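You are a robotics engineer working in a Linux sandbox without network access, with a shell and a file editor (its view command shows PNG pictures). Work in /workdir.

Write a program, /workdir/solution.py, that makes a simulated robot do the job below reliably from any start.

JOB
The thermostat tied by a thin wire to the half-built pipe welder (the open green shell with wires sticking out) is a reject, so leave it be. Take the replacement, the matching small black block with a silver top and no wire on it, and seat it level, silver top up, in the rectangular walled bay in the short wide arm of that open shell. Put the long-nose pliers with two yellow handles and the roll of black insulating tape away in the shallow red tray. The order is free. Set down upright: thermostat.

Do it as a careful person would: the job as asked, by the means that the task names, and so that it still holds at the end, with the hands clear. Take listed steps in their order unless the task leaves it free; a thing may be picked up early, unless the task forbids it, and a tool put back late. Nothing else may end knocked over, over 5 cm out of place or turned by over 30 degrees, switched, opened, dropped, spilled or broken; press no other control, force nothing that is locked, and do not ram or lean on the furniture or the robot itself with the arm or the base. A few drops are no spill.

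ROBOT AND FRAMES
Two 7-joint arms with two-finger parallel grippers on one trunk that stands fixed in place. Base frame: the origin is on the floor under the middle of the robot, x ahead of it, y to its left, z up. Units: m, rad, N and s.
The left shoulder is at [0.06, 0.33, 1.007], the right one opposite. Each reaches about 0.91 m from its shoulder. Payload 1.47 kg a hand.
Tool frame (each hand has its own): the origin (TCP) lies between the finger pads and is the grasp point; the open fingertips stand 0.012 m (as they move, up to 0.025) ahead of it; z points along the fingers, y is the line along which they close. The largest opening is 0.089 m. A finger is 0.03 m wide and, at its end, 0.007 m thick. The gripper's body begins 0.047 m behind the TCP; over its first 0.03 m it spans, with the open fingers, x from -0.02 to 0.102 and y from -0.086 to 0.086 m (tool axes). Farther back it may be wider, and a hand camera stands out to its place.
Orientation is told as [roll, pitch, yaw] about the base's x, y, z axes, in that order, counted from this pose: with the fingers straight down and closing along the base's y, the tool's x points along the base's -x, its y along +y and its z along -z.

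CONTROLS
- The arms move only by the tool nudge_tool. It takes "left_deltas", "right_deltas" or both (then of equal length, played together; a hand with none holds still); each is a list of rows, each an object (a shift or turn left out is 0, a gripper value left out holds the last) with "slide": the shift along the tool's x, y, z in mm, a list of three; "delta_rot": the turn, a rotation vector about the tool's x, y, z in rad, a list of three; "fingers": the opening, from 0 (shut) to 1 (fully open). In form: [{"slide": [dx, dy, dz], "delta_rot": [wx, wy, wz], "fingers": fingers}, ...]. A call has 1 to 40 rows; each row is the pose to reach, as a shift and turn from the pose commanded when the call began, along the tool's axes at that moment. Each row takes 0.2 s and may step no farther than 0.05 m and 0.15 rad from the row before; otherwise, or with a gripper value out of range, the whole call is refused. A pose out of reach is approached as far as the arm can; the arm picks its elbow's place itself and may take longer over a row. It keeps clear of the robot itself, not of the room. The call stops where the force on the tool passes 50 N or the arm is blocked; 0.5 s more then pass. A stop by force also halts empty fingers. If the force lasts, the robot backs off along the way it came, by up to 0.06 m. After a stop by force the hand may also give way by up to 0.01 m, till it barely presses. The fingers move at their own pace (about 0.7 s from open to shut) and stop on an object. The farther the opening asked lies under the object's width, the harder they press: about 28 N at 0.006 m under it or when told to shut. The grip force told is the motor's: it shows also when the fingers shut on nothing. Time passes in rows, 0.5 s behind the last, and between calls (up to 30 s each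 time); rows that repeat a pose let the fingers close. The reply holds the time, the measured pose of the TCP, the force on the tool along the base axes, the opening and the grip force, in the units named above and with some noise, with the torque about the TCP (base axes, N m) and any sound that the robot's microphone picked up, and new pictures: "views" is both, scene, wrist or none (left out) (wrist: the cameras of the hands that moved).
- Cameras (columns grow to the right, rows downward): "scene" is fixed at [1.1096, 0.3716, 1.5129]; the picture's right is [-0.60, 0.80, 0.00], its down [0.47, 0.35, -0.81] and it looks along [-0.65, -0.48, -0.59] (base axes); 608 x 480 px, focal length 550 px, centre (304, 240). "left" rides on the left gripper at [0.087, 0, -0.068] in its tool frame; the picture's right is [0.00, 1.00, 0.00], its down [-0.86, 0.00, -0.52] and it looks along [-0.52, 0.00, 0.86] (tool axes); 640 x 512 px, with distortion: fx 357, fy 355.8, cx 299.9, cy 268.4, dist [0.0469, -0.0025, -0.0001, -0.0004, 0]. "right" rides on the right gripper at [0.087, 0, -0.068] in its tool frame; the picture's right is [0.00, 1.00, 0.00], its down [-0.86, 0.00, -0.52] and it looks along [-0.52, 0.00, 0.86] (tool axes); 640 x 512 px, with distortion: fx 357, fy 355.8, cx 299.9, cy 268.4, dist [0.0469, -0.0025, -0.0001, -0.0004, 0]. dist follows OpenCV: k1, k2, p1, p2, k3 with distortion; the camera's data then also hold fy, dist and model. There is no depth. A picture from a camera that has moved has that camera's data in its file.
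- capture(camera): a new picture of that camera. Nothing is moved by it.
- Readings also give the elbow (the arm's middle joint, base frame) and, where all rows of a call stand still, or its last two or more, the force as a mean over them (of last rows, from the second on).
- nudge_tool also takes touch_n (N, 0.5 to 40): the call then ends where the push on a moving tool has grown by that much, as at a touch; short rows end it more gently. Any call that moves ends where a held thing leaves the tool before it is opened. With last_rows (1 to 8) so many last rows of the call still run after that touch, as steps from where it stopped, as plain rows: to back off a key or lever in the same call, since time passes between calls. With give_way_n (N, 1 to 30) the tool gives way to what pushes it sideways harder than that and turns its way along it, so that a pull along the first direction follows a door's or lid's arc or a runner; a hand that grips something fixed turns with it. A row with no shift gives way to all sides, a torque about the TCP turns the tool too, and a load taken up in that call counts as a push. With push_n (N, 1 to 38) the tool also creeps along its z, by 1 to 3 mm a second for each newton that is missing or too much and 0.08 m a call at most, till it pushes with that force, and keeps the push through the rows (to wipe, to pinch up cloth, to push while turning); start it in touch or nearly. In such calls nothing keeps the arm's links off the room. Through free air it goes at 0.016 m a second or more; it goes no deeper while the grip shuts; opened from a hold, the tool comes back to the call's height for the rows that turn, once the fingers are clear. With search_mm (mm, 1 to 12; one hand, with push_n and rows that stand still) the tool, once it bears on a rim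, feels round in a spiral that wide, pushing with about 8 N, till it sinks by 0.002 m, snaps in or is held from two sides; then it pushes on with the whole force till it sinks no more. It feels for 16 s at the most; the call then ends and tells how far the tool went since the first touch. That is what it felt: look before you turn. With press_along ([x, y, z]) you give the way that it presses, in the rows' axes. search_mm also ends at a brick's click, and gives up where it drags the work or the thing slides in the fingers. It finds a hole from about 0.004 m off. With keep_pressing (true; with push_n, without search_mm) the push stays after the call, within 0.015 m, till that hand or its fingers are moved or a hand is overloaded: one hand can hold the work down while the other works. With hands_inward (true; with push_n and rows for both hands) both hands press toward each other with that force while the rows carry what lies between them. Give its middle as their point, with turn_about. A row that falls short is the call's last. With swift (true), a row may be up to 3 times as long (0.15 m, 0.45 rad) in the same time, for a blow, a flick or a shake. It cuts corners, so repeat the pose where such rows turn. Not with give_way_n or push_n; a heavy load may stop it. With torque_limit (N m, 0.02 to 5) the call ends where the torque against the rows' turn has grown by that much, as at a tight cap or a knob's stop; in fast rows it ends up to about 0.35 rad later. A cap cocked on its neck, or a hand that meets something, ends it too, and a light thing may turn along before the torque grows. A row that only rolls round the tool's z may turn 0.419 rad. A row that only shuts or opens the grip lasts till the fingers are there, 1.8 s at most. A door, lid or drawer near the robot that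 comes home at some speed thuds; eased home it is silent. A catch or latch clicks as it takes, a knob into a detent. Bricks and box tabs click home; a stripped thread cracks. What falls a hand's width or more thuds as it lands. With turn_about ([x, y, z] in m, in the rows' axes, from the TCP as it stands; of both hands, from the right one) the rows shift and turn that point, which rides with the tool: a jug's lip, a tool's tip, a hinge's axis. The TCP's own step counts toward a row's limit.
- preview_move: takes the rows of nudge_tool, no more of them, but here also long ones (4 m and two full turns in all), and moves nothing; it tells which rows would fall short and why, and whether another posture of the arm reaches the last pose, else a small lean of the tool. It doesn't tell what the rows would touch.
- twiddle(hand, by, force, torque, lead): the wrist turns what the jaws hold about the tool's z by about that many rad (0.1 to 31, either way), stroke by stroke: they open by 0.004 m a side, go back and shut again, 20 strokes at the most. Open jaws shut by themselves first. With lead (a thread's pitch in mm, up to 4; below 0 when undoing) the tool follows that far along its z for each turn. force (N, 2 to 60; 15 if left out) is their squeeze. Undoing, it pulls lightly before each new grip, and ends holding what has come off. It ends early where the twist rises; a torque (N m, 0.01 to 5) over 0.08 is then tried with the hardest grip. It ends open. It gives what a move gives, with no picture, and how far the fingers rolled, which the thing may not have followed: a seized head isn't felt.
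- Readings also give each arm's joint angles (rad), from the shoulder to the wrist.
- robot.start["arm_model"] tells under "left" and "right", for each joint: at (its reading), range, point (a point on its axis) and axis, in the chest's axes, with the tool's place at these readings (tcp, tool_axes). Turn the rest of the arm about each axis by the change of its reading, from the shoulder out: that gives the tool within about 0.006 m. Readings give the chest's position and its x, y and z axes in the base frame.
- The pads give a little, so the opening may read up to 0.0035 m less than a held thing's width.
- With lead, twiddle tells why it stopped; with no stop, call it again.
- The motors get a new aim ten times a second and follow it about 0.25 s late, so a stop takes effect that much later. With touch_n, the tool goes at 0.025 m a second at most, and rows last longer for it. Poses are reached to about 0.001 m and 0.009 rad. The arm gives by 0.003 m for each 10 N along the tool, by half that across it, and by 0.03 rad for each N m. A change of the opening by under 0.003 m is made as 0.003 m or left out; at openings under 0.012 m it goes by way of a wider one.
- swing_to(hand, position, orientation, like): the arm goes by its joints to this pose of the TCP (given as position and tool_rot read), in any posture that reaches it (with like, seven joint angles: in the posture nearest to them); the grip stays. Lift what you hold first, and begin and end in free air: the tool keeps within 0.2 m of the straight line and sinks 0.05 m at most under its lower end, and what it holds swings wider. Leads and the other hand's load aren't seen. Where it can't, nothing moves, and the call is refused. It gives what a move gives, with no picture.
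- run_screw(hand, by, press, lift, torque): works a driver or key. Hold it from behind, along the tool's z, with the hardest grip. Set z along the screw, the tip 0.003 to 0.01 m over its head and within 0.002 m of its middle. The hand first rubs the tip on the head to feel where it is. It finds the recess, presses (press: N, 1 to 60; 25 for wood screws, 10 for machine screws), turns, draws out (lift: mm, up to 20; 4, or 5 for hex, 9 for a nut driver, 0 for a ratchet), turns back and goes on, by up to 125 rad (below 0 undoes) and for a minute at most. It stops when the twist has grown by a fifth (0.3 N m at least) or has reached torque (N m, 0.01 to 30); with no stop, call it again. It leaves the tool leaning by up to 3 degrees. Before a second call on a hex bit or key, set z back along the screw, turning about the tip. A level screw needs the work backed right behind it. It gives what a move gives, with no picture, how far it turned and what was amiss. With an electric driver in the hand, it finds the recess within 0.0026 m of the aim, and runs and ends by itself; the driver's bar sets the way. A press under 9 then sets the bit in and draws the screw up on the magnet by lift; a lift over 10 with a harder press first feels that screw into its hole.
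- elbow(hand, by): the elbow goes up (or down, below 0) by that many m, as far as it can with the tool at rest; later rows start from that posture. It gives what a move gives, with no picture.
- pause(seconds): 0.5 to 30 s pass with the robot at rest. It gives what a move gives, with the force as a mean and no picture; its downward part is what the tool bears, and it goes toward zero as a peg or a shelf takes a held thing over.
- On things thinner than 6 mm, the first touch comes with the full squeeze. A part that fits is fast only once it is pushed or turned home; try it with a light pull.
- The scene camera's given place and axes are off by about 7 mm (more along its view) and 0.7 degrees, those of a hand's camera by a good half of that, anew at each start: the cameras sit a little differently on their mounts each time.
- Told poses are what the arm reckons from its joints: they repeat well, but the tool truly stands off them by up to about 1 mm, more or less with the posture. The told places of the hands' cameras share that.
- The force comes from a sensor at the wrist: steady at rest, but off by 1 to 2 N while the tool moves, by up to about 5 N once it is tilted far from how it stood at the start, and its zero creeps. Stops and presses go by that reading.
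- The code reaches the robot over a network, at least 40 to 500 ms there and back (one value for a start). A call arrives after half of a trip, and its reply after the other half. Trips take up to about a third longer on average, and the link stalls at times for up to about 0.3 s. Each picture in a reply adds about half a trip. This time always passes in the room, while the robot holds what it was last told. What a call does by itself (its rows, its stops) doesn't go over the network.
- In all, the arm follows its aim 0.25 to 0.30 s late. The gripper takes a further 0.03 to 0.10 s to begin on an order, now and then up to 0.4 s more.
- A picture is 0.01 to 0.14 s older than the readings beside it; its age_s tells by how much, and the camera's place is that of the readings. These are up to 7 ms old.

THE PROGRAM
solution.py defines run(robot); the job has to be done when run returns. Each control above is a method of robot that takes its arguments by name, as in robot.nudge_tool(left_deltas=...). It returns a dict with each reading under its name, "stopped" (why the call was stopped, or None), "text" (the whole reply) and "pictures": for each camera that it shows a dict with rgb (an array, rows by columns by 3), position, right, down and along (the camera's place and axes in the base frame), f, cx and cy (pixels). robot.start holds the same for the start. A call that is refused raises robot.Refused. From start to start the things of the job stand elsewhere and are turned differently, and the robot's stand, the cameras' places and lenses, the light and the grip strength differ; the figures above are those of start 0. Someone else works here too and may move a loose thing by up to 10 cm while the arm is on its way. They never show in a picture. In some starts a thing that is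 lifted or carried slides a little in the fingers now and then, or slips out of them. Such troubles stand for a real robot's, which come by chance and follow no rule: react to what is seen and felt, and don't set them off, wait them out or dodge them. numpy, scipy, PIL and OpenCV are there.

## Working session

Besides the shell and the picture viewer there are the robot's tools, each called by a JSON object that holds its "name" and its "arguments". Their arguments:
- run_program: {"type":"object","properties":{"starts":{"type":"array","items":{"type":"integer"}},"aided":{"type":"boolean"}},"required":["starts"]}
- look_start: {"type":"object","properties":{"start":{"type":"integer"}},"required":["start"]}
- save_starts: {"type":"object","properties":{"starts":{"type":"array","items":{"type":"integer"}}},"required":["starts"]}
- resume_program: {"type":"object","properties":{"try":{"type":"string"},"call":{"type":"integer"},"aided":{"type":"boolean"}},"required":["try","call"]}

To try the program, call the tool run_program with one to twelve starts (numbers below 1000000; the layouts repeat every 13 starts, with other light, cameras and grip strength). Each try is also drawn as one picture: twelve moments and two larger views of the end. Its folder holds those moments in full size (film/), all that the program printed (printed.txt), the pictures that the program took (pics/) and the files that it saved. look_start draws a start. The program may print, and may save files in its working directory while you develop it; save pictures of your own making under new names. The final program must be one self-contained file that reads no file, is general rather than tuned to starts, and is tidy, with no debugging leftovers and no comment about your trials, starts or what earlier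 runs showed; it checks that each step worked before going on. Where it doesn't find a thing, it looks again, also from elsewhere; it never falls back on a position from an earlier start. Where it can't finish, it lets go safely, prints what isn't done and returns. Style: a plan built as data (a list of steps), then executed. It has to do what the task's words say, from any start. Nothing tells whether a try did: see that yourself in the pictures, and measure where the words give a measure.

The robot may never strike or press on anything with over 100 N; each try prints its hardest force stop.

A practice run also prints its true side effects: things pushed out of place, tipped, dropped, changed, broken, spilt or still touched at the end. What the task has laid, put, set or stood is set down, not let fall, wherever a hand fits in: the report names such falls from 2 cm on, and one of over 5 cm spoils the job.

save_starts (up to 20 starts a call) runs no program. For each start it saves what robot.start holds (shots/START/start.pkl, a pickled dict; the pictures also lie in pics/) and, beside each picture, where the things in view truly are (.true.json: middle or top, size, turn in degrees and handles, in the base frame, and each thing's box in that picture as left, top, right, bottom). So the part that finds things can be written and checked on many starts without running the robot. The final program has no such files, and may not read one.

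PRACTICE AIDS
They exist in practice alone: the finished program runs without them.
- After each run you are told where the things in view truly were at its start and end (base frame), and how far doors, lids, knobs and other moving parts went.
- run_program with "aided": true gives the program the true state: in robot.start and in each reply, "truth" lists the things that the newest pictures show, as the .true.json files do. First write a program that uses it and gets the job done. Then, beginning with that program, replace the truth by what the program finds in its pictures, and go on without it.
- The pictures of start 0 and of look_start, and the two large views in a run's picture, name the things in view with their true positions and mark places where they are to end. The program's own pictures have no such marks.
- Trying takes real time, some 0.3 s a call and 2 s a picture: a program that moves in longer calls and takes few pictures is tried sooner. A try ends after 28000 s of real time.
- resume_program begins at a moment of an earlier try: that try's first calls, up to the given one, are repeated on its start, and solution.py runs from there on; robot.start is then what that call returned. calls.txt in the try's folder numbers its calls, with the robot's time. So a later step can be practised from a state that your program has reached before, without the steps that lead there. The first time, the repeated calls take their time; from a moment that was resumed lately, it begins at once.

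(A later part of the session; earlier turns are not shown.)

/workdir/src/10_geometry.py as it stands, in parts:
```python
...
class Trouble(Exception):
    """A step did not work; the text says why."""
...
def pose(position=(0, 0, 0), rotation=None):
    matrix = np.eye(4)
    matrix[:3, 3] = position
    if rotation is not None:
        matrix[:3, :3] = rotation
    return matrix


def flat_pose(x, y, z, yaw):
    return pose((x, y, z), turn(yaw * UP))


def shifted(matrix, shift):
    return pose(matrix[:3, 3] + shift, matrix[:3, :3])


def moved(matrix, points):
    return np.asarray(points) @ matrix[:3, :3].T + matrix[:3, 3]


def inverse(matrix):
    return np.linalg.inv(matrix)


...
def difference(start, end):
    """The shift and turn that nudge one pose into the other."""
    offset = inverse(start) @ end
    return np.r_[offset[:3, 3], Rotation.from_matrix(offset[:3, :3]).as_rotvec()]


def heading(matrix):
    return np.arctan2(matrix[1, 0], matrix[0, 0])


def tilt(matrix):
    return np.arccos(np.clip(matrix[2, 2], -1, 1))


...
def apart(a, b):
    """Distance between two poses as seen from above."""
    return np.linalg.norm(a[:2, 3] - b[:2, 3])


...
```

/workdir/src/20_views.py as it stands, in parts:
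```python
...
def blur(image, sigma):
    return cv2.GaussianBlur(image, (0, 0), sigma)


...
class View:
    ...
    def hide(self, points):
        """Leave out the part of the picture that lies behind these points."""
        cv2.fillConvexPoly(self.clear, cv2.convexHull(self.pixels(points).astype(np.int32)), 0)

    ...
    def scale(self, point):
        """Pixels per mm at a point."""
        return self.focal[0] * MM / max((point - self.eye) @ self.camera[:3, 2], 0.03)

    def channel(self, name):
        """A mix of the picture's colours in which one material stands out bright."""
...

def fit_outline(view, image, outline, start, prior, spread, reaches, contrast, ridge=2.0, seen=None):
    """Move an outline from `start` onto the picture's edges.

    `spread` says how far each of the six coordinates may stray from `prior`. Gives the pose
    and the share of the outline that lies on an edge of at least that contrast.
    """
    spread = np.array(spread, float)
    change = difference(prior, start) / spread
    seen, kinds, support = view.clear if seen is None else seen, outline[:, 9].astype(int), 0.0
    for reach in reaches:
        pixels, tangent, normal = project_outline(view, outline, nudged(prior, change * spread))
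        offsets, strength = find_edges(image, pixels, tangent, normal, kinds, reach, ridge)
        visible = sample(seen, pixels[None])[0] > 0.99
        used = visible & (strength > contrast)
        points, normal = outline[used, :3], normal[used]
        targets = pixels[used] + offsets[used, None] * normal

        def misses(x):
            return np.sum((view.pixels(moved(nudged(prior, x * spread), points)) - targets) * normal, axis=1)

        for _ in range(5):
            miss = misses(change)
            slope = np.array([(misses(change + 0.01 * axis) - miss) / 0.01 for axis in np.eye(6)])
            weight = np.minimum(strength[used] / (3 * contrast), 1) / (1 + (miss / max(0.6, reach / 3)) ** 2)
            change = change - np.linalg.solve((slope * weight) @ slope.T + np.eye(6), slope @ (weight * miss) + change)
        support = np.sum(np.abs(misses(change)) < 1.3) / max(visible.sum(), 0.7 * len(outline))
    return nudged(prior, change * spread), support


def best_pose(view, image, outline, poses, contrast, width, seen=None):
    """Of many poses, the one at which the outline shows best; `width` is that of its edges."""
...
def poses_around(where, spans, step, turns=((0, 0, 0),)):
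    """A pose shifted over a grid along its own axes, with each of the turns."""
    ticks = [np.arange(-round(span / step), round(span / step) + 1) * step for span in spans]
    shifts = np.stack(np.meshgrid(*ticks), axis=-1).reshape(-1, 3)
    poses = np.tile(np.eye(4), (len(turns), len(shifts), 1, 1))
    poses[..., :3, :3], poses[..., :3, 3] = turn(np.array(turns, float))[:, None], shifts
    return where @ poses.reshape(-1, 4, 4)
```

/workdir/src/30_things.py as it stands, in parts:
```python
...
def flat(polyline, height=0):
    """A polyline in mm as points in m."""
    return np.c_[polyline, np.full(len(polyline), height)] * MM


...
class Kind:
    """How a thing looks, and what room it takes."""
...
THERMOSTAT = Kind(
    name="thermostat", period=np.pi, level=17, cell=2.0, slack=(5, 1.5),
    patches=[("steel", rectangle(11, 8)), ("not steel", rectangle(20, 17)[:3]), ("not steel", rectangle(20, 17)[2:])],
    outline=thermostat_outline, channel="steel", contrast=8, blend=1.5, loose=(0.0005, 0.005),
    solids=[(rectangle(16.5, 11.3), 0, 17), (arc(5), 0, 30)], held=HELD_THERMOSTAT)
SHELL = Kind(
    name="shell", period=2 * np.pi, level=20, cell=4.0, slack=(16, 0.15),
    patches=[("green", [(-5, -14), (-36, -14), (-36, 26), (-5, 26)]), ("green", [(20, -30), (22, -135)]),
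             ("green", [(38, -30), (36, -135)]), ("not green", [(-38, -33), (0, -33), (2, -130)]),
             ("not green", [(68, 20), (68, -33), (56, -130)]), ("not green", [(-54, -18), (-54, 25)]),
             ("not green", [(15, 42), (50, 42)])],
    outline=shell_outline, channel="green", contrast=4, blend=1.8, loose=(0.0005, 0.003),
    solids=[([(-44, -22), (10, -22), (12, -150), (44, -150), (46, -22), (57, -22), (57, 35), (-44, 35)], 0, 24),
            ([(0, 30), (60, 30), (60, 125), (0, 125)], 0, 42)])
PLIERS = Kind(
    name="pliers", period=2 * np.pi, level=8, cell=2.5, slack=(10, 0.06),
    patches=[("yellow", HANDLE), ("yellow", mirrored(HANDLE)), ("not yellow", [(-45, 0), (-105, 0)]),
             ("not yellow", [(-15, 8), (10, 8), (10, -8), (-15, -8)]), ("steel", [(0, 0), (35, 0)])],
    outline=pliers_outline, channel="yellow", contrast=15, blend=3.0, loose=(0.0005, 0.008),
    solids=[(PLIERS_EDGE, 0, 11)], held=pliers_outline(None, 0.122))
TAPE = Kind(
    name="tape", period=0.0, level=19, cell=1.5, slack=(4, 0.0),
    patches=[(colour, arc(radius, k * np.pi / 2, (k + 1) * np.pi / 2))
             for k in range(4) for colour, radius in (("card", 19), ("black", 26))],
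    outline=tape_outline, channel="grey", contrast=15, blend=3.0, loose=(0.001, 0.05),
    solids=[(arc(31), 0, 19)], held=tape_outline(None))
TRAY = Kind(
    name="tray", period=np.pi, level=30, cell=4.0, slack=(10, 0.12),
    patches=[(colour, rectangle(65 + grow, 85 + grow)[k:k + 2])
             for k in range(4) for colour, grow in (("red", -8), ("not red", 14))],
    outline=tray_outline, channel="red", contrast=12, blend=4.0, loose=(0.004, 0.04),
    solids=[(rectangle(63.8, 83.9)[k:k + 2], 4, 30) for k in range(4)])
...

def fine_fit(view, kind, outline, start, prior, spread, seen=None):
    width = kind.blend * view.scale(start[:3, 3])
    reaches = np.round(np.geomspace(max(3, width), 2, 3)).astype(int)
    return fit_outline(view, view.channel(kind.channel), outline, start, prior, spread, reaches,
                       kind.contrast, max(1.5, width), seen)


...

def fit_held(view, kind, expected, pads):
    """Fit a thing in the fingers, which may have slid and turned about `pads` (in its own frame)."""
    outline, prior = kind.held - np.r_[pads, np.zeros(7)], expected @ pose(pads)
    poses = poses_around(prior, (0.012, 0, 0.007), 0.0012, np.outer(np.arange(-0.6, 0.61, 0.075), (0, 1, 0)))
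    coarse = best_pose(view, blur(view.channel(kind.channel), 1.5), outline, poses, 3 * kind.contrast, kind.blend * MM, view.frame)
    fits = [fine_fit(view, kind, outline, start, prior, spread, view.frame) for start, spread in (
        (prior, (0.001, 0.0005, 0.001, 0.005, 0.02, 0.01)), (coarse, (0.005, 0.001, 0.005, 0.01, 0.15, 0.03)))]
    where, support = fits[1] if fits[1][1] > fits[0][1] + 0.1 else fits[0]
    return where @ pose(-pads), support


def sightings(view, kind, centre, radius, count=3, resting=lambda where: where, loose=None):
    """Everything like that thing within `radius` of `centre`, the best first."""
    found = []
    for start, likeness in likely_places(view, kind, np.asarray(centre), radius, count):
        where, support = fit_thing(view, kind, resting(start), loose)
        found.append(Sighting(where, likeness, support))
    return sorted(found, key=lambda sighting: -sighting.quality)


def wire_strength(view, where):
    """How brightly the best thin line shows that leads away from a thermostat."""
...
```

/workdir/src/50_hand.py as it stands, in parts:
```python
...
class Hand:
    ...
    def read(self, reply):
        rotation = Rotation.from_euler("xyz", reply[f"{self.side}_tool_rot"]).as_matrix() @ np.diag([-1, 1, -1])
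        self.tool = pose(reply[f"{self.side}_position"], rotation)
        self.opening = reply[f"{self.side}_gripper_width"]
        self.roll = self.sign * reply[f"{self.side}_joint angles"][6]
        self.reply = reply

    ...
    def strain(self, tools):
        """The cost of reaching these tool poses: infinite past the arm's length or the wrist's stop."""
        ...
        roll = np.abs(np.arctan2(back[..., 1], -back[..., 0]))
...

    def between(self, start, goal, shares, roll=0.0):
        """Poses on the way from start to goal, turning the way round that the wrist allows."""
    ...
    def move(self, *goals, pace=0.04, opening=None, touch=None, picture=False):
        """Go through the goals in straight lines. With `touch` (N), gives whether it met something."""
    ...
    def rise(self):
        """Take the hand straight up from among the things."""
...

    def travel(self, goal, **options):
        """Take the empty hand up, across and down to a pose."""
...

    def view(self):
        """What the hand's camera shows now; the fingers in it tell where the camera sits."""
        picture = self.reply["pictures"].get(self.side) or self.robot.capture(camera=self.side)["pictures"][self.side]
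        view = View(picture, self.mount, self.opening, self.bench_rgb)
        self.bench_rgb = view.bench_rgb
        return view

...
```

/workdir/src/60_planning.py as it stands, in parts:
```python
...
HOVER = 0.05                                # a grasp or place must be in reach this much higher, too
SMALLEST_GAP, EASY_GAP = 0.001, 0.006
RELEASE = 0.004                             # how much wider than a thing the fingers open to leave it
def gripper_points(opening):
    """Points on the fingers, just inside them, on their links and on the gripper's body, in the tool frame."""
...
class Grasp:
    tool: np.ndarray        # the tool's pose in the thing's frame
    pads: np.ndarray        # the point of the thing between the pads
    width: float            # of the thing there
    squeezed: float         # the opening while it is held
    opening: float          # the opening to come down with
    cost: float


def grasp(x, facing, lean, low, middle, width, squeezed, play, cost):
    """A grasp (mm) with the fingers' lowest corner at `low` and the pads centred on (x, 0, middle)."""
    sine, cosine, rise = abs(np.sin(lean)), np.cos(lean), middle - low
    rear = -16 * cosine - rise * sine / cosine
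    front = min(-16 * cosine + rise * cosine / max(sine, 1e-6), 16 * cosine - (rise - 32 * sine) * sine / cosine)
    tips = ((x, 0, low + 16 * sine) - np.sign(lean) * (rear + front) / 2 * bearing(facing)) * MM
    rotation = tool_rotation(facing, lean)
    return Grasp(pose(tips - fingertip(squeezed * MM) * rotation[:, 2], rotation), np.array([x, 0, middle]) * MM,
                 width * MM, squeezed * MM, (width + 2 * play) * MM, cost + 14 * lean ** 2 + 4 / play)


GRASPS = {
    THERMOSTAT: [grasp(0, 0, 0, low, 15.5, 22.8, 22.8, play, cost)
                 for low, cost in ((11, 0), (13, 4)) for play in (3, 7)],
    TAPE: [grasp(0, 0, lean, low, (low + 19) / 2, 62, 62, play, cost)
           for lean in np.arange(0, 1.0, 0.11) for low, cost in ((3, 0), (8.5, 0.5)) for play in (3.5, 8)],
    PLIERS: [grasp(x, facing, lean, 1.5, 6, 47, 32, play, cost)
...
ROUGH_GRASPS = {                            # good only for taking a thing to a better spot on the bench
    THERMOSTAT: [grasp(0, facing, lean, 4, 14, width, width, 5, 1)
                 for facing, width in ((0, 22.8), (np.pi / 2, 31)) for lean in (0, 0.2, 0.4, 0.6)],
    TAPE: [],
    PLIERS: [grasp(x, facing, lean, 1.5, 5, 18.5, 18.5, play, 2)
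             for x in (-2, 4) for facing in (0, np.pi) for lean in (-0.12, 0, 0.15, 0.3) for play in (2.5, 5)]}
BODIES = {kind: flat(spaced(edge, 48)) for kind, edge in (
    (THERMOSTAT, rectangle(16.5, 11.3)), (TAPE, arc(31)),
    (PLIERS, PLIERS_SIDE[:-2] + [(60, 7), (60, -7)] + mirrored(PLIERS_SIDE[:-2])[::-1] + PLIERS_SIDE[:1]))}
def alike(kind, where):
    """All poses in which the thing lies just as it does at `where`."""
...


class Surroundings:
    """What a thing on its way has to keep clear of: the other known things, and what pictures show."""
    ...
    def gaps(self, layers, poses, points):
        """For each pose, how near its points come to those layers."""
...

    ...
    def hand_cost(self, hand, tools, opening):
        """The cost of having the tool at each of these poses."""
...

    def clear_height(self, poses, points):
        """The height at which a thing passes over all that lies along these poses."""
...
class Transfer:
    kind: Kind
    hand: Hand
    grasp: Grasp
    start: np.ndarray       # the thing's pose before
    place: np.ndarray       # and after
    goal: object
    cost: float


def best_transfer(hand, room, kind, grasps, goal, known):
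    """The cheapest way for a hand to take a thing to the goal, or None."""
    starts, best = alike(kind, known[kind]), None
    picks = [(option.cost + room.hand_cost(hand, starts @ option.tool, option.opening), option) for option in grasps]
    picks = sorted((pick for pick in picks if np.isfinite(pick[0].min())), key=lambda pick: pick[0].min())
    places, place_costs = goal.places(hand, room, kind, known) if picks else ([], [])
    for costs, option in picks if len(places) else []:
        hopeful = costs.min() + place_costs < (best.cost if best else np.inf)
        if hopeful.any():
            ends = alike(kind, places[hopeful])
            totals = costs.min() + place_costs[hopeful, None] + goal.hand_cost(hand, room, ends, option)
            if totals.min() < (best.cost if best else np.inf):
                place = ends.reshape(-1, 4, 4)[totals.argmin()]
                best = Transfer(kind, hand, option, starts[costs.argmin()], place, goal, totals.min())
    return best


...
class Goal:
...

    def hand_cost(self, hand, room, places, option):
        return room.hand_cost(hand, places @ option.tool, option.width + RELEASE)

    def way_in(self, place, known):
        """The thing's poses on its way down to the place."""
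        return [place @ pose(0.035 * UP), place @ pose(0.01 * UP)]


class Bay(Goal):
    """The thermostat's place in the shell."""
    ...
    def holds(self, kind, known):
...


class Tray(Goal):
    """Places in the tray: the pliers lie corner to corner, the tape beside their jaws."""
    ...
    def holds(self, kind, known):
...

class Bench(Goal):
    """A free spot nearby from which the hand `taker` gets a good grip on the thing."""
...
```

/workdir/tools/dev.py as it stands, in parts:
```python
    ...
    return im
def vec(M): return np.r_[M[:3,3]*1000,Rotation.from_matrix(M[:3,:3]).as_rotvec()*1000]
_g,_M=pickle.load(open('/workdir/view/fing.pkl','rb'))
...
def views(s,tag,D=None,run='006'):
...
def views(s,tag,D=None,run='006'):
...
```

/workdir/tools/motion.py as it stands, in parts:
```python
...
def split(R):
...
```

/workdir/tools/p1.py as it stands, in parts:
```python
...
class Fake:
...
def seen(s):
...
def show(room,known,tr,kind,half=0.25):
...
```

```bash
cd /workdir; python - <<'E'
p='/workdir/src/20_views.py'; s=open(p).read()
s=s.replace("def fit_outline(view, image, outline, start, prior, spread, reaches, contrast, ridge=2.0, seen=None):","def fit_outline(view, image, outline, start, prior, spread, reaches, contrast, ridge=2.0, seen=None, least=0.7):")
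s=s.replace('''    and the share of the outline that lies on an edge of at least that contrast.
''','''    and the support: the share of the visible outline that lies on an edge of that contrast.
    No less than the share `least` of the outline counts as visible.
''')
s=s.replace("max(visible.sum(), 0.7 * len(outline))","max(visible.sum(), least * len(outline))")
open(p,'w').write(s)

p='/workdir/src/30_things.py'; s=open(p).read()
a=s.index("def fine_fit("); b=s.index("def fit_held(")
s=s[:a]+'''def fine_fit(view, kind, outline, start, prior, spread, **options):
    width = kind.blend * view.scale(start[:3, 3])
    reaches = np.round(np.geomspace(max(3, width), 2, 3)).astype(int)
    return fit_outline(view, view.channel(kind.channel), outline, start, prior, spread, reaches,
                       kind.contrast, max(1.5, width), **options)


def fit_thing(view, kind, start, slack=None, loose=None, least=0.7):
    """Fit a thing's outline near a pose in which it would rest; gives its pose and the support."""
    outline = kind.outline(moved(inverse(start), view.eye) / MM)
    (shift, swing), step = slack or kind.slack, min(kind.blend, 2.5) * 0.8 * MM
    count = int(np.ceil(swing * np.linalg.norm(outline[:, :2], axis=1).max() / step)) if kind.period else 0
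    turns = np.outer(np.arange(-count, count + 1) * swing / max(count, 1), UP)
    poses = poses_around(start, (shift * MM, shift * MM, 0), step, turns)
    start = best_pose(view, blur(view.channel(kind.channel), 1.0), outline[::2], poses, 3 * kind.contrast, kind.blend * MM)
    height, lean = loose or kind.loose
    spread = (0.01, 0.01, height, lean, lean, 0.2 if kind.period else 1e-4)
    return fine_fit(view, kind, kind.outline(moved(inverse(start), view.eye) / MM), start, start, spread, least=least)


'''+s[b:]
s=s.replace("prior, spread, view.frame) for start","prior, spread, seen=view.frame) for start")
s=s.replace("fit_thing(view, kind, resting(start), loose)","fit_thing(view, kind, resting(start), loose=loose)")
a=s.index("    solids=[([(-44, -22)"); b=s.index("PLIERS = Kind(")
s=s[:a]+'''    solids=[([(11, -20), (-42, -20), (-42, 20), (5, 20)], 1, 22), ([(11, -20), (12, -150), (44, -150), (46, -20)], 0, 26),
            ([(36, -20), (57, -20), (57, 20), (36, 20)], 0, 26), ([(-44, 24), (5, 24), (5, 38), (-44, 38)], 0, 22),
            ([(3, 23), (58, 23), (60, 125), (0, 125)], 0, 42)])
'''+s[b:]
open(p,'w').write(s)

p='/workdir/src/50_hand.py'; s=open(p).read()
s=s.replace('''        self.roll = self.sign''','''        self.gripping = reply[f"{self.side}_gripper_force"] > 5
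        self.roll = self.sign''')
s=s.replace('''    def view(self):''','''    def park(self):
        if apart(self.aim, self.rest) > 0.02:
            self.travel(self.rest)

    def view(self):''')
open(p,'w').write(s)

p='/workdir/src/60_planning.py'; s=open(p).read()
s=s.replace('''    place: np.ndarray       # and after
    goal: object
    cost: float
''','''    place: np.ndarray       # and after
    goal: object
    room: Surroundings
    cost: float
    held: np.ndarray = None     # the thing's pose in the tool frame, once it is in the fingers
''')
s=s.replace("starts[costs.argmin()], place, goal, totals.min())","starts[costs.argmin()], place, goal, room, totals.min())")
s=s.replace('''    def hand_cost(self, hand, room, places, option):
        return hand.strain(pose(HOVER * UP) @ places @ option.tool)

''','')
s=s.replace('''    def way_in(self, place, known):
        """The thing's poses on its way down to the place."""''','''    def has_room(self, hand, room, kind, known):
        places = alike(kind, self.places(hand, room, kind, known)[0])
        return any(np.isfinite(self.hand_cost(hand, room, places, option)).any() for option in GRASPS[kind])

    def way_in(self, place, known):
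        """The thing's poses on its way down to the place."""''')
s=s.replace('''
    def way_in(self, place, known):
        return [place @ pose(0.008 * UP)]
''','')
open(p,'w').write(s)
E
cat > src/70_job.py <<'E'


# ---------------------------------------------------------------- knowing where things are

KINDS = (SHELL, TRAY, PLIERS, TAPE, THERMOSTAT)
CLOSE_LOOKS = {THERMOSTAT: (0, 0.18), SHELL: (0, 0.20), TAPE: (0, 0.22), PLIERS: (-0.04, 0.24), TRAY: (0, 0.27)}    # aim, distance
WIDE_LOOKS = [("right", (0.73, -0.28), 0.52, 0.55), ("left", (0.68, 0.10), 0.45, 0.5),
              ("right", (0.62, -0.10), 0.32, 0.3), ("right", (0.62, -0.42), 0.32, 0.3),
              ("right", (0.85, -0.45), 0.34, 0.6), ("right", (0.85, -0.12), 0.34, 0.6),
              ("left", (0.62, 0.25), 0.32, 0.3), ("left", (0.82, 0.15), 0.34, 0.55)]      # hand, aim, distance, lean
LIKELY, SURE = 0.45, 0.68                   # qualities of a sighting
WIRE_REACH, WIRE = 0.17, 0.18               # how far from the bay the reject can lie; how brightly its wire shows


class Eyes:
    """Keeps track of the things on the bench."""

    def __init__(self, robot):
        self.hands = {side: Hand(robot, side) for side in ("left", "right")}
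        self.known, self.ground, self.views, self.fresh = {}, [], [], None

    def hand(self, side):
        """A hand to work with; the other one gets out of the way."""
        for other in self.hands.values():
            if other.side != side:
                other.park()
        return self.hands[side]

    def nearest(self, where, side):
        """The hand to look with: the given one unless the other is much nearer."""
        return min(self.hands, key=lambda other: apart(pose(self.hands[other].shoulder), where) - 0.22 * (other == side))

    def note(self, kind, where):
        self.known[kind] = where
        self.ground.append(where[:3, 3])

    def resting(self, where):
        """The pose in which a thing would rest there: on the bench, or on the tray's floor."""
        if TRAY in self.known:
            inside = inverse(self.known[TRAY]) @ where
            if np.all(np.abs(inside[:2, 3]) < Tray.INSIDE):
                return self.known[TRAY] @ flat_pose(*inside[:2, 3], Tray.FLOOR, heading(inside))
        return flat_pose(*where[:2, 3], BENCH, heading(where))

    def spot(self, view, kind, centre, radius, least, loose=None):
        found = sightings(view, kind, centre, radius, 8 if kind is THERMOSTAT and radius > 0.2 else 3,
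                          levelled if kind is TRAY else self.resting, loose)
        return [sighting for sighting in found if sighting.quality > least]

    def may_be_reject(self, kind, where):
        return kind is THERMOSTAT and (SHELL not in self.known or 0.02 < apart(where, self.known[SHELL]) < WIRE_REACH)

    def wide_look(self, side, aim, distance, lean):
        self.fresh = None
        return self.hand(side).look(np.array([*aim, BENCH]), distance, lean)

    def survey(self):
        for look in WIDE_LOOKS[:2]:
            self.views.append(self.wide_look(*look))
            for kind in (kind for kind in KINDS if kind not in self.known):
                for sighting in self.spot(self.views[-1], kind, look[1], 0.36, SURE):
                    if kind not in self.known and not self.may_be_reject(kind, sighting.pose):
                        self.note(kind, sighting.pose)

    def hints(self, kind, side):
        """Places worth a close look: where the thing was last, then what wider looks suggest."""
        looks = sorted(WIDE_LOOKS, key=lambda look: look[0] != side)
        if kind in self.known:
            last = self.known[kind]
            yield last
            looks.insert(0, (self.nearest(last, side), last[:2, 3], 0.34, 0.3))
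        for look in looks:
            found = [sighting.pose for sighting in self.spot(self.wide_look(*look), kind, look[1], 0.36, LIKELY)]
            yield from sorted(found, key=lambda where: self.may_be_reject(kind, where))[:3]

    def close_look(self, kind, hint, side):
        """A picture from straight above a thing; the last one serves if nothing was touched since."""
        aim = hint @ pose((CLOSE_LOOKS[kind][0], 0, 0))
        if self.fresh is None or apart(self.fresh, aim) > 0.06:
            view = self.hand(self.nearest(aim, side)).look(np.array([*aim[:2, 3], BENCH + 0.015]), CLOSE_LOOKS[kind][1])
            self.views, self.fresh = self.views[:2] + self.views[2:][-2:] + [view], aim
        return self.views[-1]

    def inspect(self, kind, hint, side, loose):
        """The thing's pose if a close look shows it at or near the hint."""
        for _ in range(3):
            view = self.close_look(kind, hint, side)
            found = [sighting for sighting in self.spot(view, kind, hint[:3, 3], 0.13, LIKELY, loose)
                     if not (self.may_be_reject(kind, sighting.pose) and wire_strength(view, sighting.pose) > WIRE)]
            if not found:
                return None
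            best = max(found, key=lambda sighting: sighting.quality + 0.15 * (apart(sighting.pose, hint) < 0.025))
            if apart(best.pose, hint) < 0.025:
                return best.pose if best.quality > SURE else None
            hint, self.fresh = best.pose, None
        return None

    def locate(self, kind, side, loose=None):
        """Find a thing with a close look, and bring its neighbours in that picture up to date."""
        for hint in self.hints(kind, side):
            where = self.inspect(kind, hint, side, loose)
            if where is not None:
                self.note(kind, where)
                for other, last in self.known.items():
                    if other not in (kind, SHELL) and apart(last, where) < 0.17:
                        for sighting in self.spot(self.views[-1], other, last[:3, 3], 0.012, 0.8)[:1]:
                            self.known[other] = sighting.pose
                return
        self.known.pop(kind, None)
        raise Trouble(f"the {kind.name} is nowhere to be seen")


# ---------------------------------------------------------------- moving things

TOUCH = 4.0                                 # N
STEADY = (4, 0.08)                          # how far a thing just seen may seem to have moved: mm, rad
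ANY_LIE = (0.003, 0.08)                     # a thing that was put down need not lie level: m, rad
TRIES, ROUNDS = 4, 4


class Job(Eyes):

    def __init__(self, robot):
        super().__init__(robot)
        self.transfers = 0

    def choose(self, kind, goal, hand):
        """The transfer that takes a thing to its goal or, where there is none, one that makes way for it."""
        room = Surroundings(self.known, kind, goal.kind, self.views, self.ground)
        plans = [best_transfer(hand, room, kind, GRASPS[kind], goal, self.known)]
        if plans[0] is None and goal.has_room(hand, room, kind, self.known):
            plans = [best_transfer(helper, room, kind, ROUGH_GRASPS[kind], Bench(hand), self.known)
                     for helper in self.hands.values()]
        elif plans[0] is None and kind is PLIERS and TAPE in self.known and goal.holds(TAPE, self.known):
            return self.choose(TAPE, goal, hand)
        if not any(plans):
            raise Trouble(f"there is no way to move the {kind.name}")
        return min(filter(None, plans), key=lambda plan: plan.cost)

    def pick(self, plan):
        hand, option, name = self.hand(plan.hand.side), plan.grasp, plan.kind.name
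        tool = plan.start @ option.tool
        hand.travel(shifted(tool, 0.03 * UP - 0.025 * tool[:3, 2]), opening=option.opening, picture=True)
        where, support = fit_thing(hand.view(), plan.kind, plan.start, STEADY, least=0.4)
        if support < 0.5 or apart(where, plan.start) > 0.004:
            raise Trouble(f"the {name} is no longer where it was")
        plan.start, tool = where, where @ option.tool
        hand.move(shifted(tool, 0.03 * UP), pace=0.015)
        if hand.move(tool, pace=0.005, touch=TOUCH) and hand.tool[2, 3] > tool[2, 3] + 0.003:
            raise Trouble(f"the fingers met something beside the {name}")
        hand.grip(0.0)
        if abs(hand.opening - option.squeezed) > 0.004:
            raise Trouble(f"the fingers did not close on the {name}")
        plan.held = inverse(option.tool)
        plan.held[::2, 3] = (inverse(hand.tool) @ where)[::2, 3]

    def check_grip(self, plan):
        """See how the thing sits in the fingers now. Gives the picture with the thing left out."""
        view = plan.hand.view()
        where, support = fit_held(view, plan.kind, view.tool @ plan.held, plan.grasp.pads)
        if support < 0.4 or not self.holding(plan):
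            raise Trouble(f"the {plan.kind.name} has slipped in the fingers")
        plan.held = inverse(view.tool) @ where
        for polyline, _, height in plan.kind.solids:
            view.hide(moved(where, np.vstack([flat(polyline), flat(polyline, height)])))
        return view

    @staticmethod
    def holding(plan):
        return plan.held is not None and plan.hand.gripping and plan.hand.opening > 0.008

    def check_place(self, plan, view):
        """See that the receiving thing is still there and that the fingers fit in as they grip now."""
        kind, hand = plan.goal.kind, plan.hand
        tool = plan.place @ inverse(plan.held)
        if plan.room.gaps(plan.room.solids, tool, gripper_points(hand.opening)) < SMALLEST_GAP or np.isinf(hand.strain(tool)):
            raise Trouble(f"the {plan.kind.name} has slid too far in the fingers")
        where, support = fit_thing(view, kind, self.known[kind], STEADY, least=0.3)
        if support < 0.5 or apart(where, self.known[kind]) > 0.005:
            raise Trouble(f"the {kind.name} is no longer where it was")
        return where @ inverse(self.known[kind]) @ plan.place

    def cross(self, plan, target):
        """Lift the thing just over what is in its way; gives the tool's pose at that height over `target`."""
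        hand, tool = plan.hand, target @ inverse(plan.held)
        way = hand.between(hand.aim, tool, np.linspace(0, 1, 60), hand.roll) @ plan.held
        height = max(plan.room.clear_height(way, BODIES[plan.kind]), target[2, 3], way[0, 2, 3])
        height = min(height, plan.start[2, 3] + plan.grasp.lift)
        hand.move(shifted(hand.aim, (height - way[0, 2, 3]) * UP), pace=0.008)
        return shifted(target, (height - target[2, 3]) * UP)

    def set_down(self, plan, place, way):
        """Lower the thing along `way` until it touches. Gives how far above its place that was."""
        hand, grip = plan.hand, inverse(plan.held)
        if not hand.move(*[where @ grip for where in way], pace=0.004, touch=TOUCH + 2):
            hand.move(shifted(place, -0.006 * UP) @ grip, pace=0.0015, touch=TOUCH)
        return (hand.tool @ plan.held)[2, 3] - place[2, 3]

    def to_bench(self, plan, place):
        plan.hand.move(self.cross(plan, place) @ inverse(plan.held), pace=0.012)
        self.set_down(plan, place, [shifted(place, 0.008 * UP)])

    def to_goal(self, plan):
        for _ in range(3):
            over = self.cross(plan, plan.goal.way_in(plan.place, self.known)[0])
            self.check_grip(plan)
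            plan.hand.move(over @ inverse(plan.held), pace=0.02, picture=True)
            place = self.check_place(plan, self.check_grip(plan))
            if self.set_down(plan, place, plan.goal.way_in(place, self.known)) < plan.goal.early:
                return
        raise Trouble(f"the {plan.kind.name} does not go down into its place")

    def let_go(self, plan):
        hand = plan.hand
        if plan.held is not None:
            self.known[plan.kind] = hand.tool @ plan.held
        if hand.gripping:
            hand.grip(max(hand.opening, plan.grasp.width) + RELEASE)
        hand.rise()

    def transfer(self, plan):
        """Carry out a transfer; after trouble on the way the thing goes back to where it lay."""
        self.transfers, self.fresh = self.transfers + 1, None
        try:
            self.pick(plan)
            if plan.goal.kind is None:
                self.to_bench(plan, plan.place)
            else:
                self.to_goal(plan)
        except Trouble:
            if self.holding(plan):
                self.to_bench(plan, plan.start)
            raise
        finally:
            self.let_go(plan)

    def attempt(self, step):
        """Look, and act on what is seen, until the step is seen to be done. Gives whether it is."""
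        for left in range(TRIES, -1, -1):
            try:
                self.locate(step.goal.kind, step.side)
                arrived = step.thing in self.known and apart(self.known[step.thing], self.known[step.goal.kind]) < 0.07
                self.locate(step.thing, step.side, ANY_LIE if arrived else None)
                if step.goal.holds(step.thing, self.known):
                    return True
                plan = self.choose(step.thing, step.goal, self.hands[step.side])
            except Trouble as trouble:
                print(f"{step.text}: {trouble}")
                return False
            try:
                if left:
                    self.transfer(plan)
            except Trouble as trouble:
                print(f"{step.text}: {trouble}; looking again")
        return False


# ---------------------------------------------------------------- the plan

@dataclass
class Step:
    text: str
    thing: Kind
    goal: Goal
    side: str


PLAN = [
    Step("seat the spare thermostat in the shell's bay", THERMOSTAT, Bay(), "left"),
    Step("put the insulating tape in the red tray", TAPE, Tray(), "right"),
    Step("put the long-nose pliers in the red tray", PLIERS, Tray(), "right"),
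]


def run(robot):
    """Go through the plan until a whole round finds nothing more to move, then clear the hands."""
    job, undone = Job(robot), PLAN
    job.survey()
    for _ in range(ROUNDS):
        transfers = job.transfers
        undone = [step for step in PLAN if not job.attempt(step)]
        if job.transfers == transfers:
            break
    for hand in job.hands.values():
        hand.park()
    for step in PLAN:
        print("NOT DONE:" if step in undone else "done:", step.text)
E
python - <<'E'
p='/workdir/src/60_planning.py'; s=open(p).read()
s=s.replace('''    cost: float


def grasp(x, facing, lean, low, middle, width, squeezed, play, cost):''','''    cost: float
    lift: float             # how high it can raise the thing


def grasp(x, facing, lean, low, middle, width, squeezed, play, cost, lift=0.1):''')
s=s.replace("cost + 14 * lean ** 2 + 4 / play)","cost + 14 * lean ** 2 + 4 / play, lift)")
s=s.replace("grasp(x, facing, lean, 1.5, 5, 18.5, 18.5, play, 2)","grasp(x, facing, lean, 1.5, 5, 18.5, 18.5, play, 2, lift=0.006)")
open(p,'w').write(s)
E
cat > tools/tail.py <<'E'


# ======== DEV TAIL
import pickle as _pk, time as _tm, traceback as _tb
_LOG = open('log.txt', 'w')
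_TRUTH, _REC = {}, []
def log(*a):
    _LOG.write(' '.join(str(x) for x in a) + '\n'); _LOG.flush()
_print = print
def print(*a):
    log('PRINT', *a); _print(*a)
np.set_printoptions(precision=1, suppress=True, linewidth=200)
def _v(M): return np.r_[M[:3, 3] * 1000, np.degrees([tilt(M), heading(M)])]
_NAMES = {THERMOSTAT: 'spare thermostat', SHELL: 'thermostat bay of the half-built welder', PLIERS: 'long-nose pliers', TAPE: 'insulating tape', TRAY: 'thermostat tray'}
def _t(kind):
    t = _TRUTH.get(_NAMES[kind])
    if not t: return ''
    extra = _TRUTH.get('long-nose pliers moving arm', {}).get('pivot') if kind is PLIERS else t.get('foot_top_z')
    return f"TRUE {t.get('centre', t.get('top'))} yaw {t.get('yaw')} tilt {t.get('tilt')} {extra}"
class _Robot:
    def __init__(s, r): s.r, s.start, s.Refused, s.n = r, r.start, r.Refused, 0
    def __getattr__(s, name):
        def call(**k):
            r = getattr(s.r, name)(**k); s.n += 1
            for t in r.get('truth', []): _TRUTH[t['name']] = t
            side = k.get('camera') or k.get('hand') or ('left' if 'left_deltas' in k else 'right')
            if side == 'scene': side = 'left'
            snd = [l for l in r['text'].split('\n') if 'sound' in l.lower() or 'heard' in l.lower()]
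            log(f"  #{s.n} {r['time']} {name[:5]} {side[0]} n={len(k.get(side + '_deltas', []))} {r[side + '_position']} w {r[side + '_gripper_width']} {r[side + '_gripper_force']} F {r[side + '_wrist_force']} q {np.round(r[side + '_joint angles'], 1).tolist()} el {r[side + '_elbow'][2]}", 'touch' if 'touch_n' in k else '', 'PIC' if r['pictures'] else '', (r['stopped'] or '')[:110], *snd)
            _REC.append((s.n, {a: b for a, b in r.items() if a not in ('pictures',)}))
            return r
        return call
def _wrap(owner, name, after):
    f = getattr(owner, name) if not isinstance(owner, dict) else owner[name]
    def g(*a, **k):
        t0 = _tm.process_time()
        try: r = f(*a, **k)
        except Trouble as e:
            log('TROUBLE in', name, e); raise
        after(r, _tm.process_time() - t0, *a, **k); return r
    setattr(owner, name, g) if not isinstance(owner, dict) else owner.__setitem__(name, g)
_wrap(Eyes, 'spot', lambda r, dt, s, view, kind, centre, radius, *a, **k: log(f'    spot {kind.name} r={radius} {dt:.1f}s', *[f'{x.likeness:.2f}*{x.support:.2f} {_v(x.pose)}' for x in r[:3]]))
_wrap(Eyes, 'locate', lambda r, dt, s, kind, *a, **k: log('LOCATED', kind.name, _v(s.known[kind]), _t(kind)))
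def _plan(p, dt, s, *a):
    tool = p.start @ p.grasp.tool
    log(f'PLAN {p.kind.name} {p.hand.side} {type(p.goal).__name__} cost {p.cost:.1f} pads {p.grasp.pads * 1e3} open {p.grasp.opening * 1e3:.0f} lean {np.degrees(np.arccos(-tool[2, 2])):.0f} start {_v(p.start)} place {_v(p.place)} gaps pick {1e3 * p.room.gaps(p.room.solids, tool, gripper_points(p.grasp.opening)):.1f} place {1e3 * p.room.gaps(p.room.solids, p.place @ p.grasp.tool, gripper_points(p.grasp.width + RELEASE)):.1f} body {1e3 * p.room.gaps(p.room.solids, p.place, BODIES[p.kind]):.1f} {dt:.1f}s')
_wrap(Job, 'choose', _plan)
def _fit(r, dt, view, kind, start, slack=None, **k):
    if slack: log(f'    refit {kind.name} support {r[1]:.2f} moved {difference(start, r[0]) * 1e3}', _t(kind))
_wrap(globals(), 'fit_thing', _fit)
_wrap(globals(), 'fit_held', lambda r, dt, view, kind, e, pads: log(f'    held {kind.name} support {r[1]:.2f} moved {difference(e @ pose(pads), r[0] @ pose(pads)) * 1e3} at {_v(r[0])}', _t(kind)))
_wrap(globals(), 'camera_mount', lambda r, dt, *a: log(f'    mount {r[1]:.2f} {difference(np.eye(4), r[0]) * 1e3}'))
_wrap(globals(), 'wire_strength', lambda r, dt, *a: log(f'    wire {r:.2f}'))
_wrap(Job, 'set_down', lambda r, dt, s, p, place, way: log(f'SET DOWN {p.kind.name} {r * 1e3:.1f} above; off {difference(place, p.hand.tool @ p.held) * 1e3}'))
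_run = run
def run(robot):
    try: _run(_Robot(robot))
    except Exception:
        log(_tb.format_exc()); raise
    finally: _pk.dump(_REC, open('rec.pkl', 'wb'))
E
cat > build.sh <<'E'
#!/bin/sh
cd /workdir
if [ "$1" = final ]; then cat src/*.py > solution.py; else cat src/*.py tools/tail.py > solution.py; fi
python -m py_compile solution.py && wc -l solution.py
E
chmod +x build.sh; ./build.sh; sed -i 's/^def vec(M)/def vec(M)/' tools/dev.py; python tools/p1.py 1 7 9 10 12
```

```text
1336 solution.py
1 thermostat 0 cost 2.7 grasp x 0 z 36 open 37 lean 0 pickgap 24.0 placegap 3.2 bodygap 2.8 turn -129 at (0 0) 1.5 0.0 0.0
1 tape 0 cost 13.7 grasp x 1 z 34 open 78 lean 26 pickgap 10.4 placegap 4.0 bodygap 9.0 turn -61 at (-22 36) 2.3 5.2 0.0
1 pliers 0 cost 4.7 grasp x -71 z 29 open 61 lean 14 pickgap 80.7 placegap 6.0 bodygap 4.0 turn 54 at (21 19) 1.9 0.3 0.0
7 thermostat 0 cost 3.1 grasp x 0 z 36 open 37 lean 0 pickgap 50.0 placegap 4.0 bodygap 2.8 turn 32 at (0 -0) 2.0 0.0 0.0
7 tape 0 cost 7.3 grasp x -2 z 25 open 78 lean 7 pickgap 49.4 placegap 4.0 bodygap 13.0 turn 28 at (18 36) 1.1 10.0 0.0
7 pliers 0 NONE 1.9 0.1 0.2
9 thermostat 0 cost 2.8 grasp x 0 z 36 open 37 lean 0 pickgap 7.7 placegap 3.0 bodygap 2.8 turn -88 at (0 0) 1.7 0.0 0.0
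9 tape 0 cost 10.4 grasp x -3 z 26 open 78 lean 13 pickgap 56.0 placegap 3.0 bodygap 13.8 turn 31 at (16 -38) 1.6 5.8 0.0
9 pliers 0 cost 4.0 grasp x -62 z 29 open 61 lean 14 pickgap 72.7 placegap 7.2 bodygap 3.0 turn 47 at (-26 -23) 2.1 0.2 0.0
10 thermostat 0 cost 3.4 grasp x 0 z 36 open 37 lean 0 pickgap 25.2 placegap 3.2 bodygap 3.0 turn -45 at (0 0) 1.6 0.0 0.0
10 tape 0 cost 19.9 grasp x -2 z 29 open 78 lean 38 pickgap 87.5 placegap 4.4 bodygap 7.4 turn -1 at (-10 -44) 1.6 7.0 0.0
10 pliers 0 cost 7.3 grasp x -62 z 30 open 61 lean 21 pickgap 36.0 placegap 11.6 bodygap 2.2 turn 44 at (27 -23) 1.3 0.1 0.0
   relocate [ 16.   -96.    -0.28  -0.36   0.53  -0.  ] 10.908759120475533 [   -0.      -4.56    32.9  -2001.65 -2001.65  -405.76]
12 thermostat 0 cost 2.4 grasp x 0 z 36 open 37 lean 0 pickgap 7.0 placegap 3.2 bodygap 3.0 turn -56 at (0 -0) 1.0 0.0 0.1
12 tape 0 cost 22.7 grasp x -1 z 29 open 78 lean 32 pickgap 88.1 placegap 2.0 bodygap 9.8 turn -40 at (-20 -36) 1.0 0.8 0.0
12 pliers 0 cost 8.4 grasp x -63 z 31 open 61 lean 28 pickgap 91.3 placegap 5.0 bodygap 2.8 turn -38 at (19 -13) 1.4 0.1 0.0
```

```bash
cd /workdir; cat > tools/y.py <<'E'
from p1 import *
s=7
known,D=seen(s); ground=[w[:3,3] for w in known.values()]; robot=Fake(D['start']); L,R=Hand(robot,'left'),Hand(robot,'right')
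print({k.name:vec(w) for k,w in known.items()})
known[THERMOSTAT]=known[SHELL]@Bay.SEAT; known[TAPE]=known[TRAY]@pose((.018,.036,.002))
room=Surroundings(known,PLIERS,TRAY,[views(s,t,D) for t in ('surveyR','tray','pliers')],ground)
for g in ROUGH_GRASPS[PLIERS]:
    t=known[PLIERS]@g.tool
    print(vec(g.tool)[:3],g.opening,R.strain(pose(HOVER*UP)@t),room.gaps(room.solids,t,gripper_points(g.opening)))
P,c=Bench(R).places(R,room,PLIERS,known); print(len(P),np.sort(c)[:10]); 
for p in P[np.argsort(c)[:5]]: print(vec(p))
cv2.imwrite('view/a.png',cv2.resize(show(room,known,None,PLIERS,0.25),None,fx=1.5,fy=1.5))
E
python tools/y.py
```

```text
{'thermostat': array([ 633.34,  -51.65,  799.86,    0.32,   -0.09, 1303.95]), 'shell': array([582.59, 178.33, 799.66,  -0.02,  -0.44, 295.68]), 'pliers': array([ 705.53, -129.63,  799.94,    2.06,    0.19, 3075.13]), 'tape': array([ 602.18, -255.72,  799.67,   -2.37,   -6.16,    0.  ]), 'tray': array([ 767.5 , -225.19,  801.37,  -13.39,   27.34, 1535.7 ])}
[-0.59  0.   28.24] 0.0235 inf 0.0010000000474974513
[-0.59  0.   28.24] 0.0285 inf 0.0
[-2.   0.  26.5] 0.0235 inf 0.0010000000474974513
[-2.   0.  26.5] 0.0285 inf 0.0
[-1.23  0.   28.61] 0.0235 inf 0.0010000000474974513
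[-1.23  0.   28.61] 0.0285 inf 0.0
[ 0.78  0.   30.11] 0.0235 inf 0.0010000000474974513
[ 0.78  0.   30.11] 0.0285 inf 0.0
[-3.41  0.   28.24] 0.0235 inf 0.0010000000474974513
[-3.41  0.   28.24] 0.0285 inf 0.0
[-2.   0.  26.5] 0.0235 0.7139914385504452 0.0010000000474974513
[-2.   0.  26.5] 0.0285 0.7139914385504452 0.0
[-2.77  0.   28.61] 0.0235 0.014455898651091138 0.0010000000474974513
[-2.77  0.   28.61] 0.0285 0.014455898651091138 0.0
[-4.78  0.   30.11] 0.0235 0.01621228974227072 0.0010000000474974513
[-4.78  0.   30.11] 0.0285 0.01621228974227072 0.0
[ 5.41  0.   28.24] 0.0235 inf 0.0010000000474974513
[ 5.41  0.   28.24] 0.0285 inf 0.0
[ 4.   0.  26.5] 0.0235 inf 0.0010000000474974513
[ 4.   0.  26.5] 0.0285 inf 0.0
[ 4.77  0.   28.61] 0.0235 inf 0.0010000000474974513
[ 4.77  0.   28.61] 0.0285 inf 0.0
[ 6.78  0.   30.11] 0.0235 inf 0.0010000000474974513
[ 6.78  0.   30.11] 0.0285 inf 0.0
[ 2.59  0.   28.24] 0.0235 inf 0.0010000000474974513
[ 2.59  0.   28.24] 0.0285 inf 0.0
[ 4.   0.  26.5] 0.0235 0.4250583361825726 0.0010000000474974513
[ 4.   0.  26.5] 0.0285 0.4250583361825726 0.0
[ 3.23  0.   28.61] 0.0235 0.014715089023294154 0.0014000000664964318
[ 3.23  0.   28.61] 0.0285 0.014715089023294154 0.0
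[ 1.22  0.   30.11] 0.0235 0.016508010706134234 0.0010000000474974513
[ 1.22  0.   30.11] 0.0285 0.016508010706134234 0.0
0 []
```

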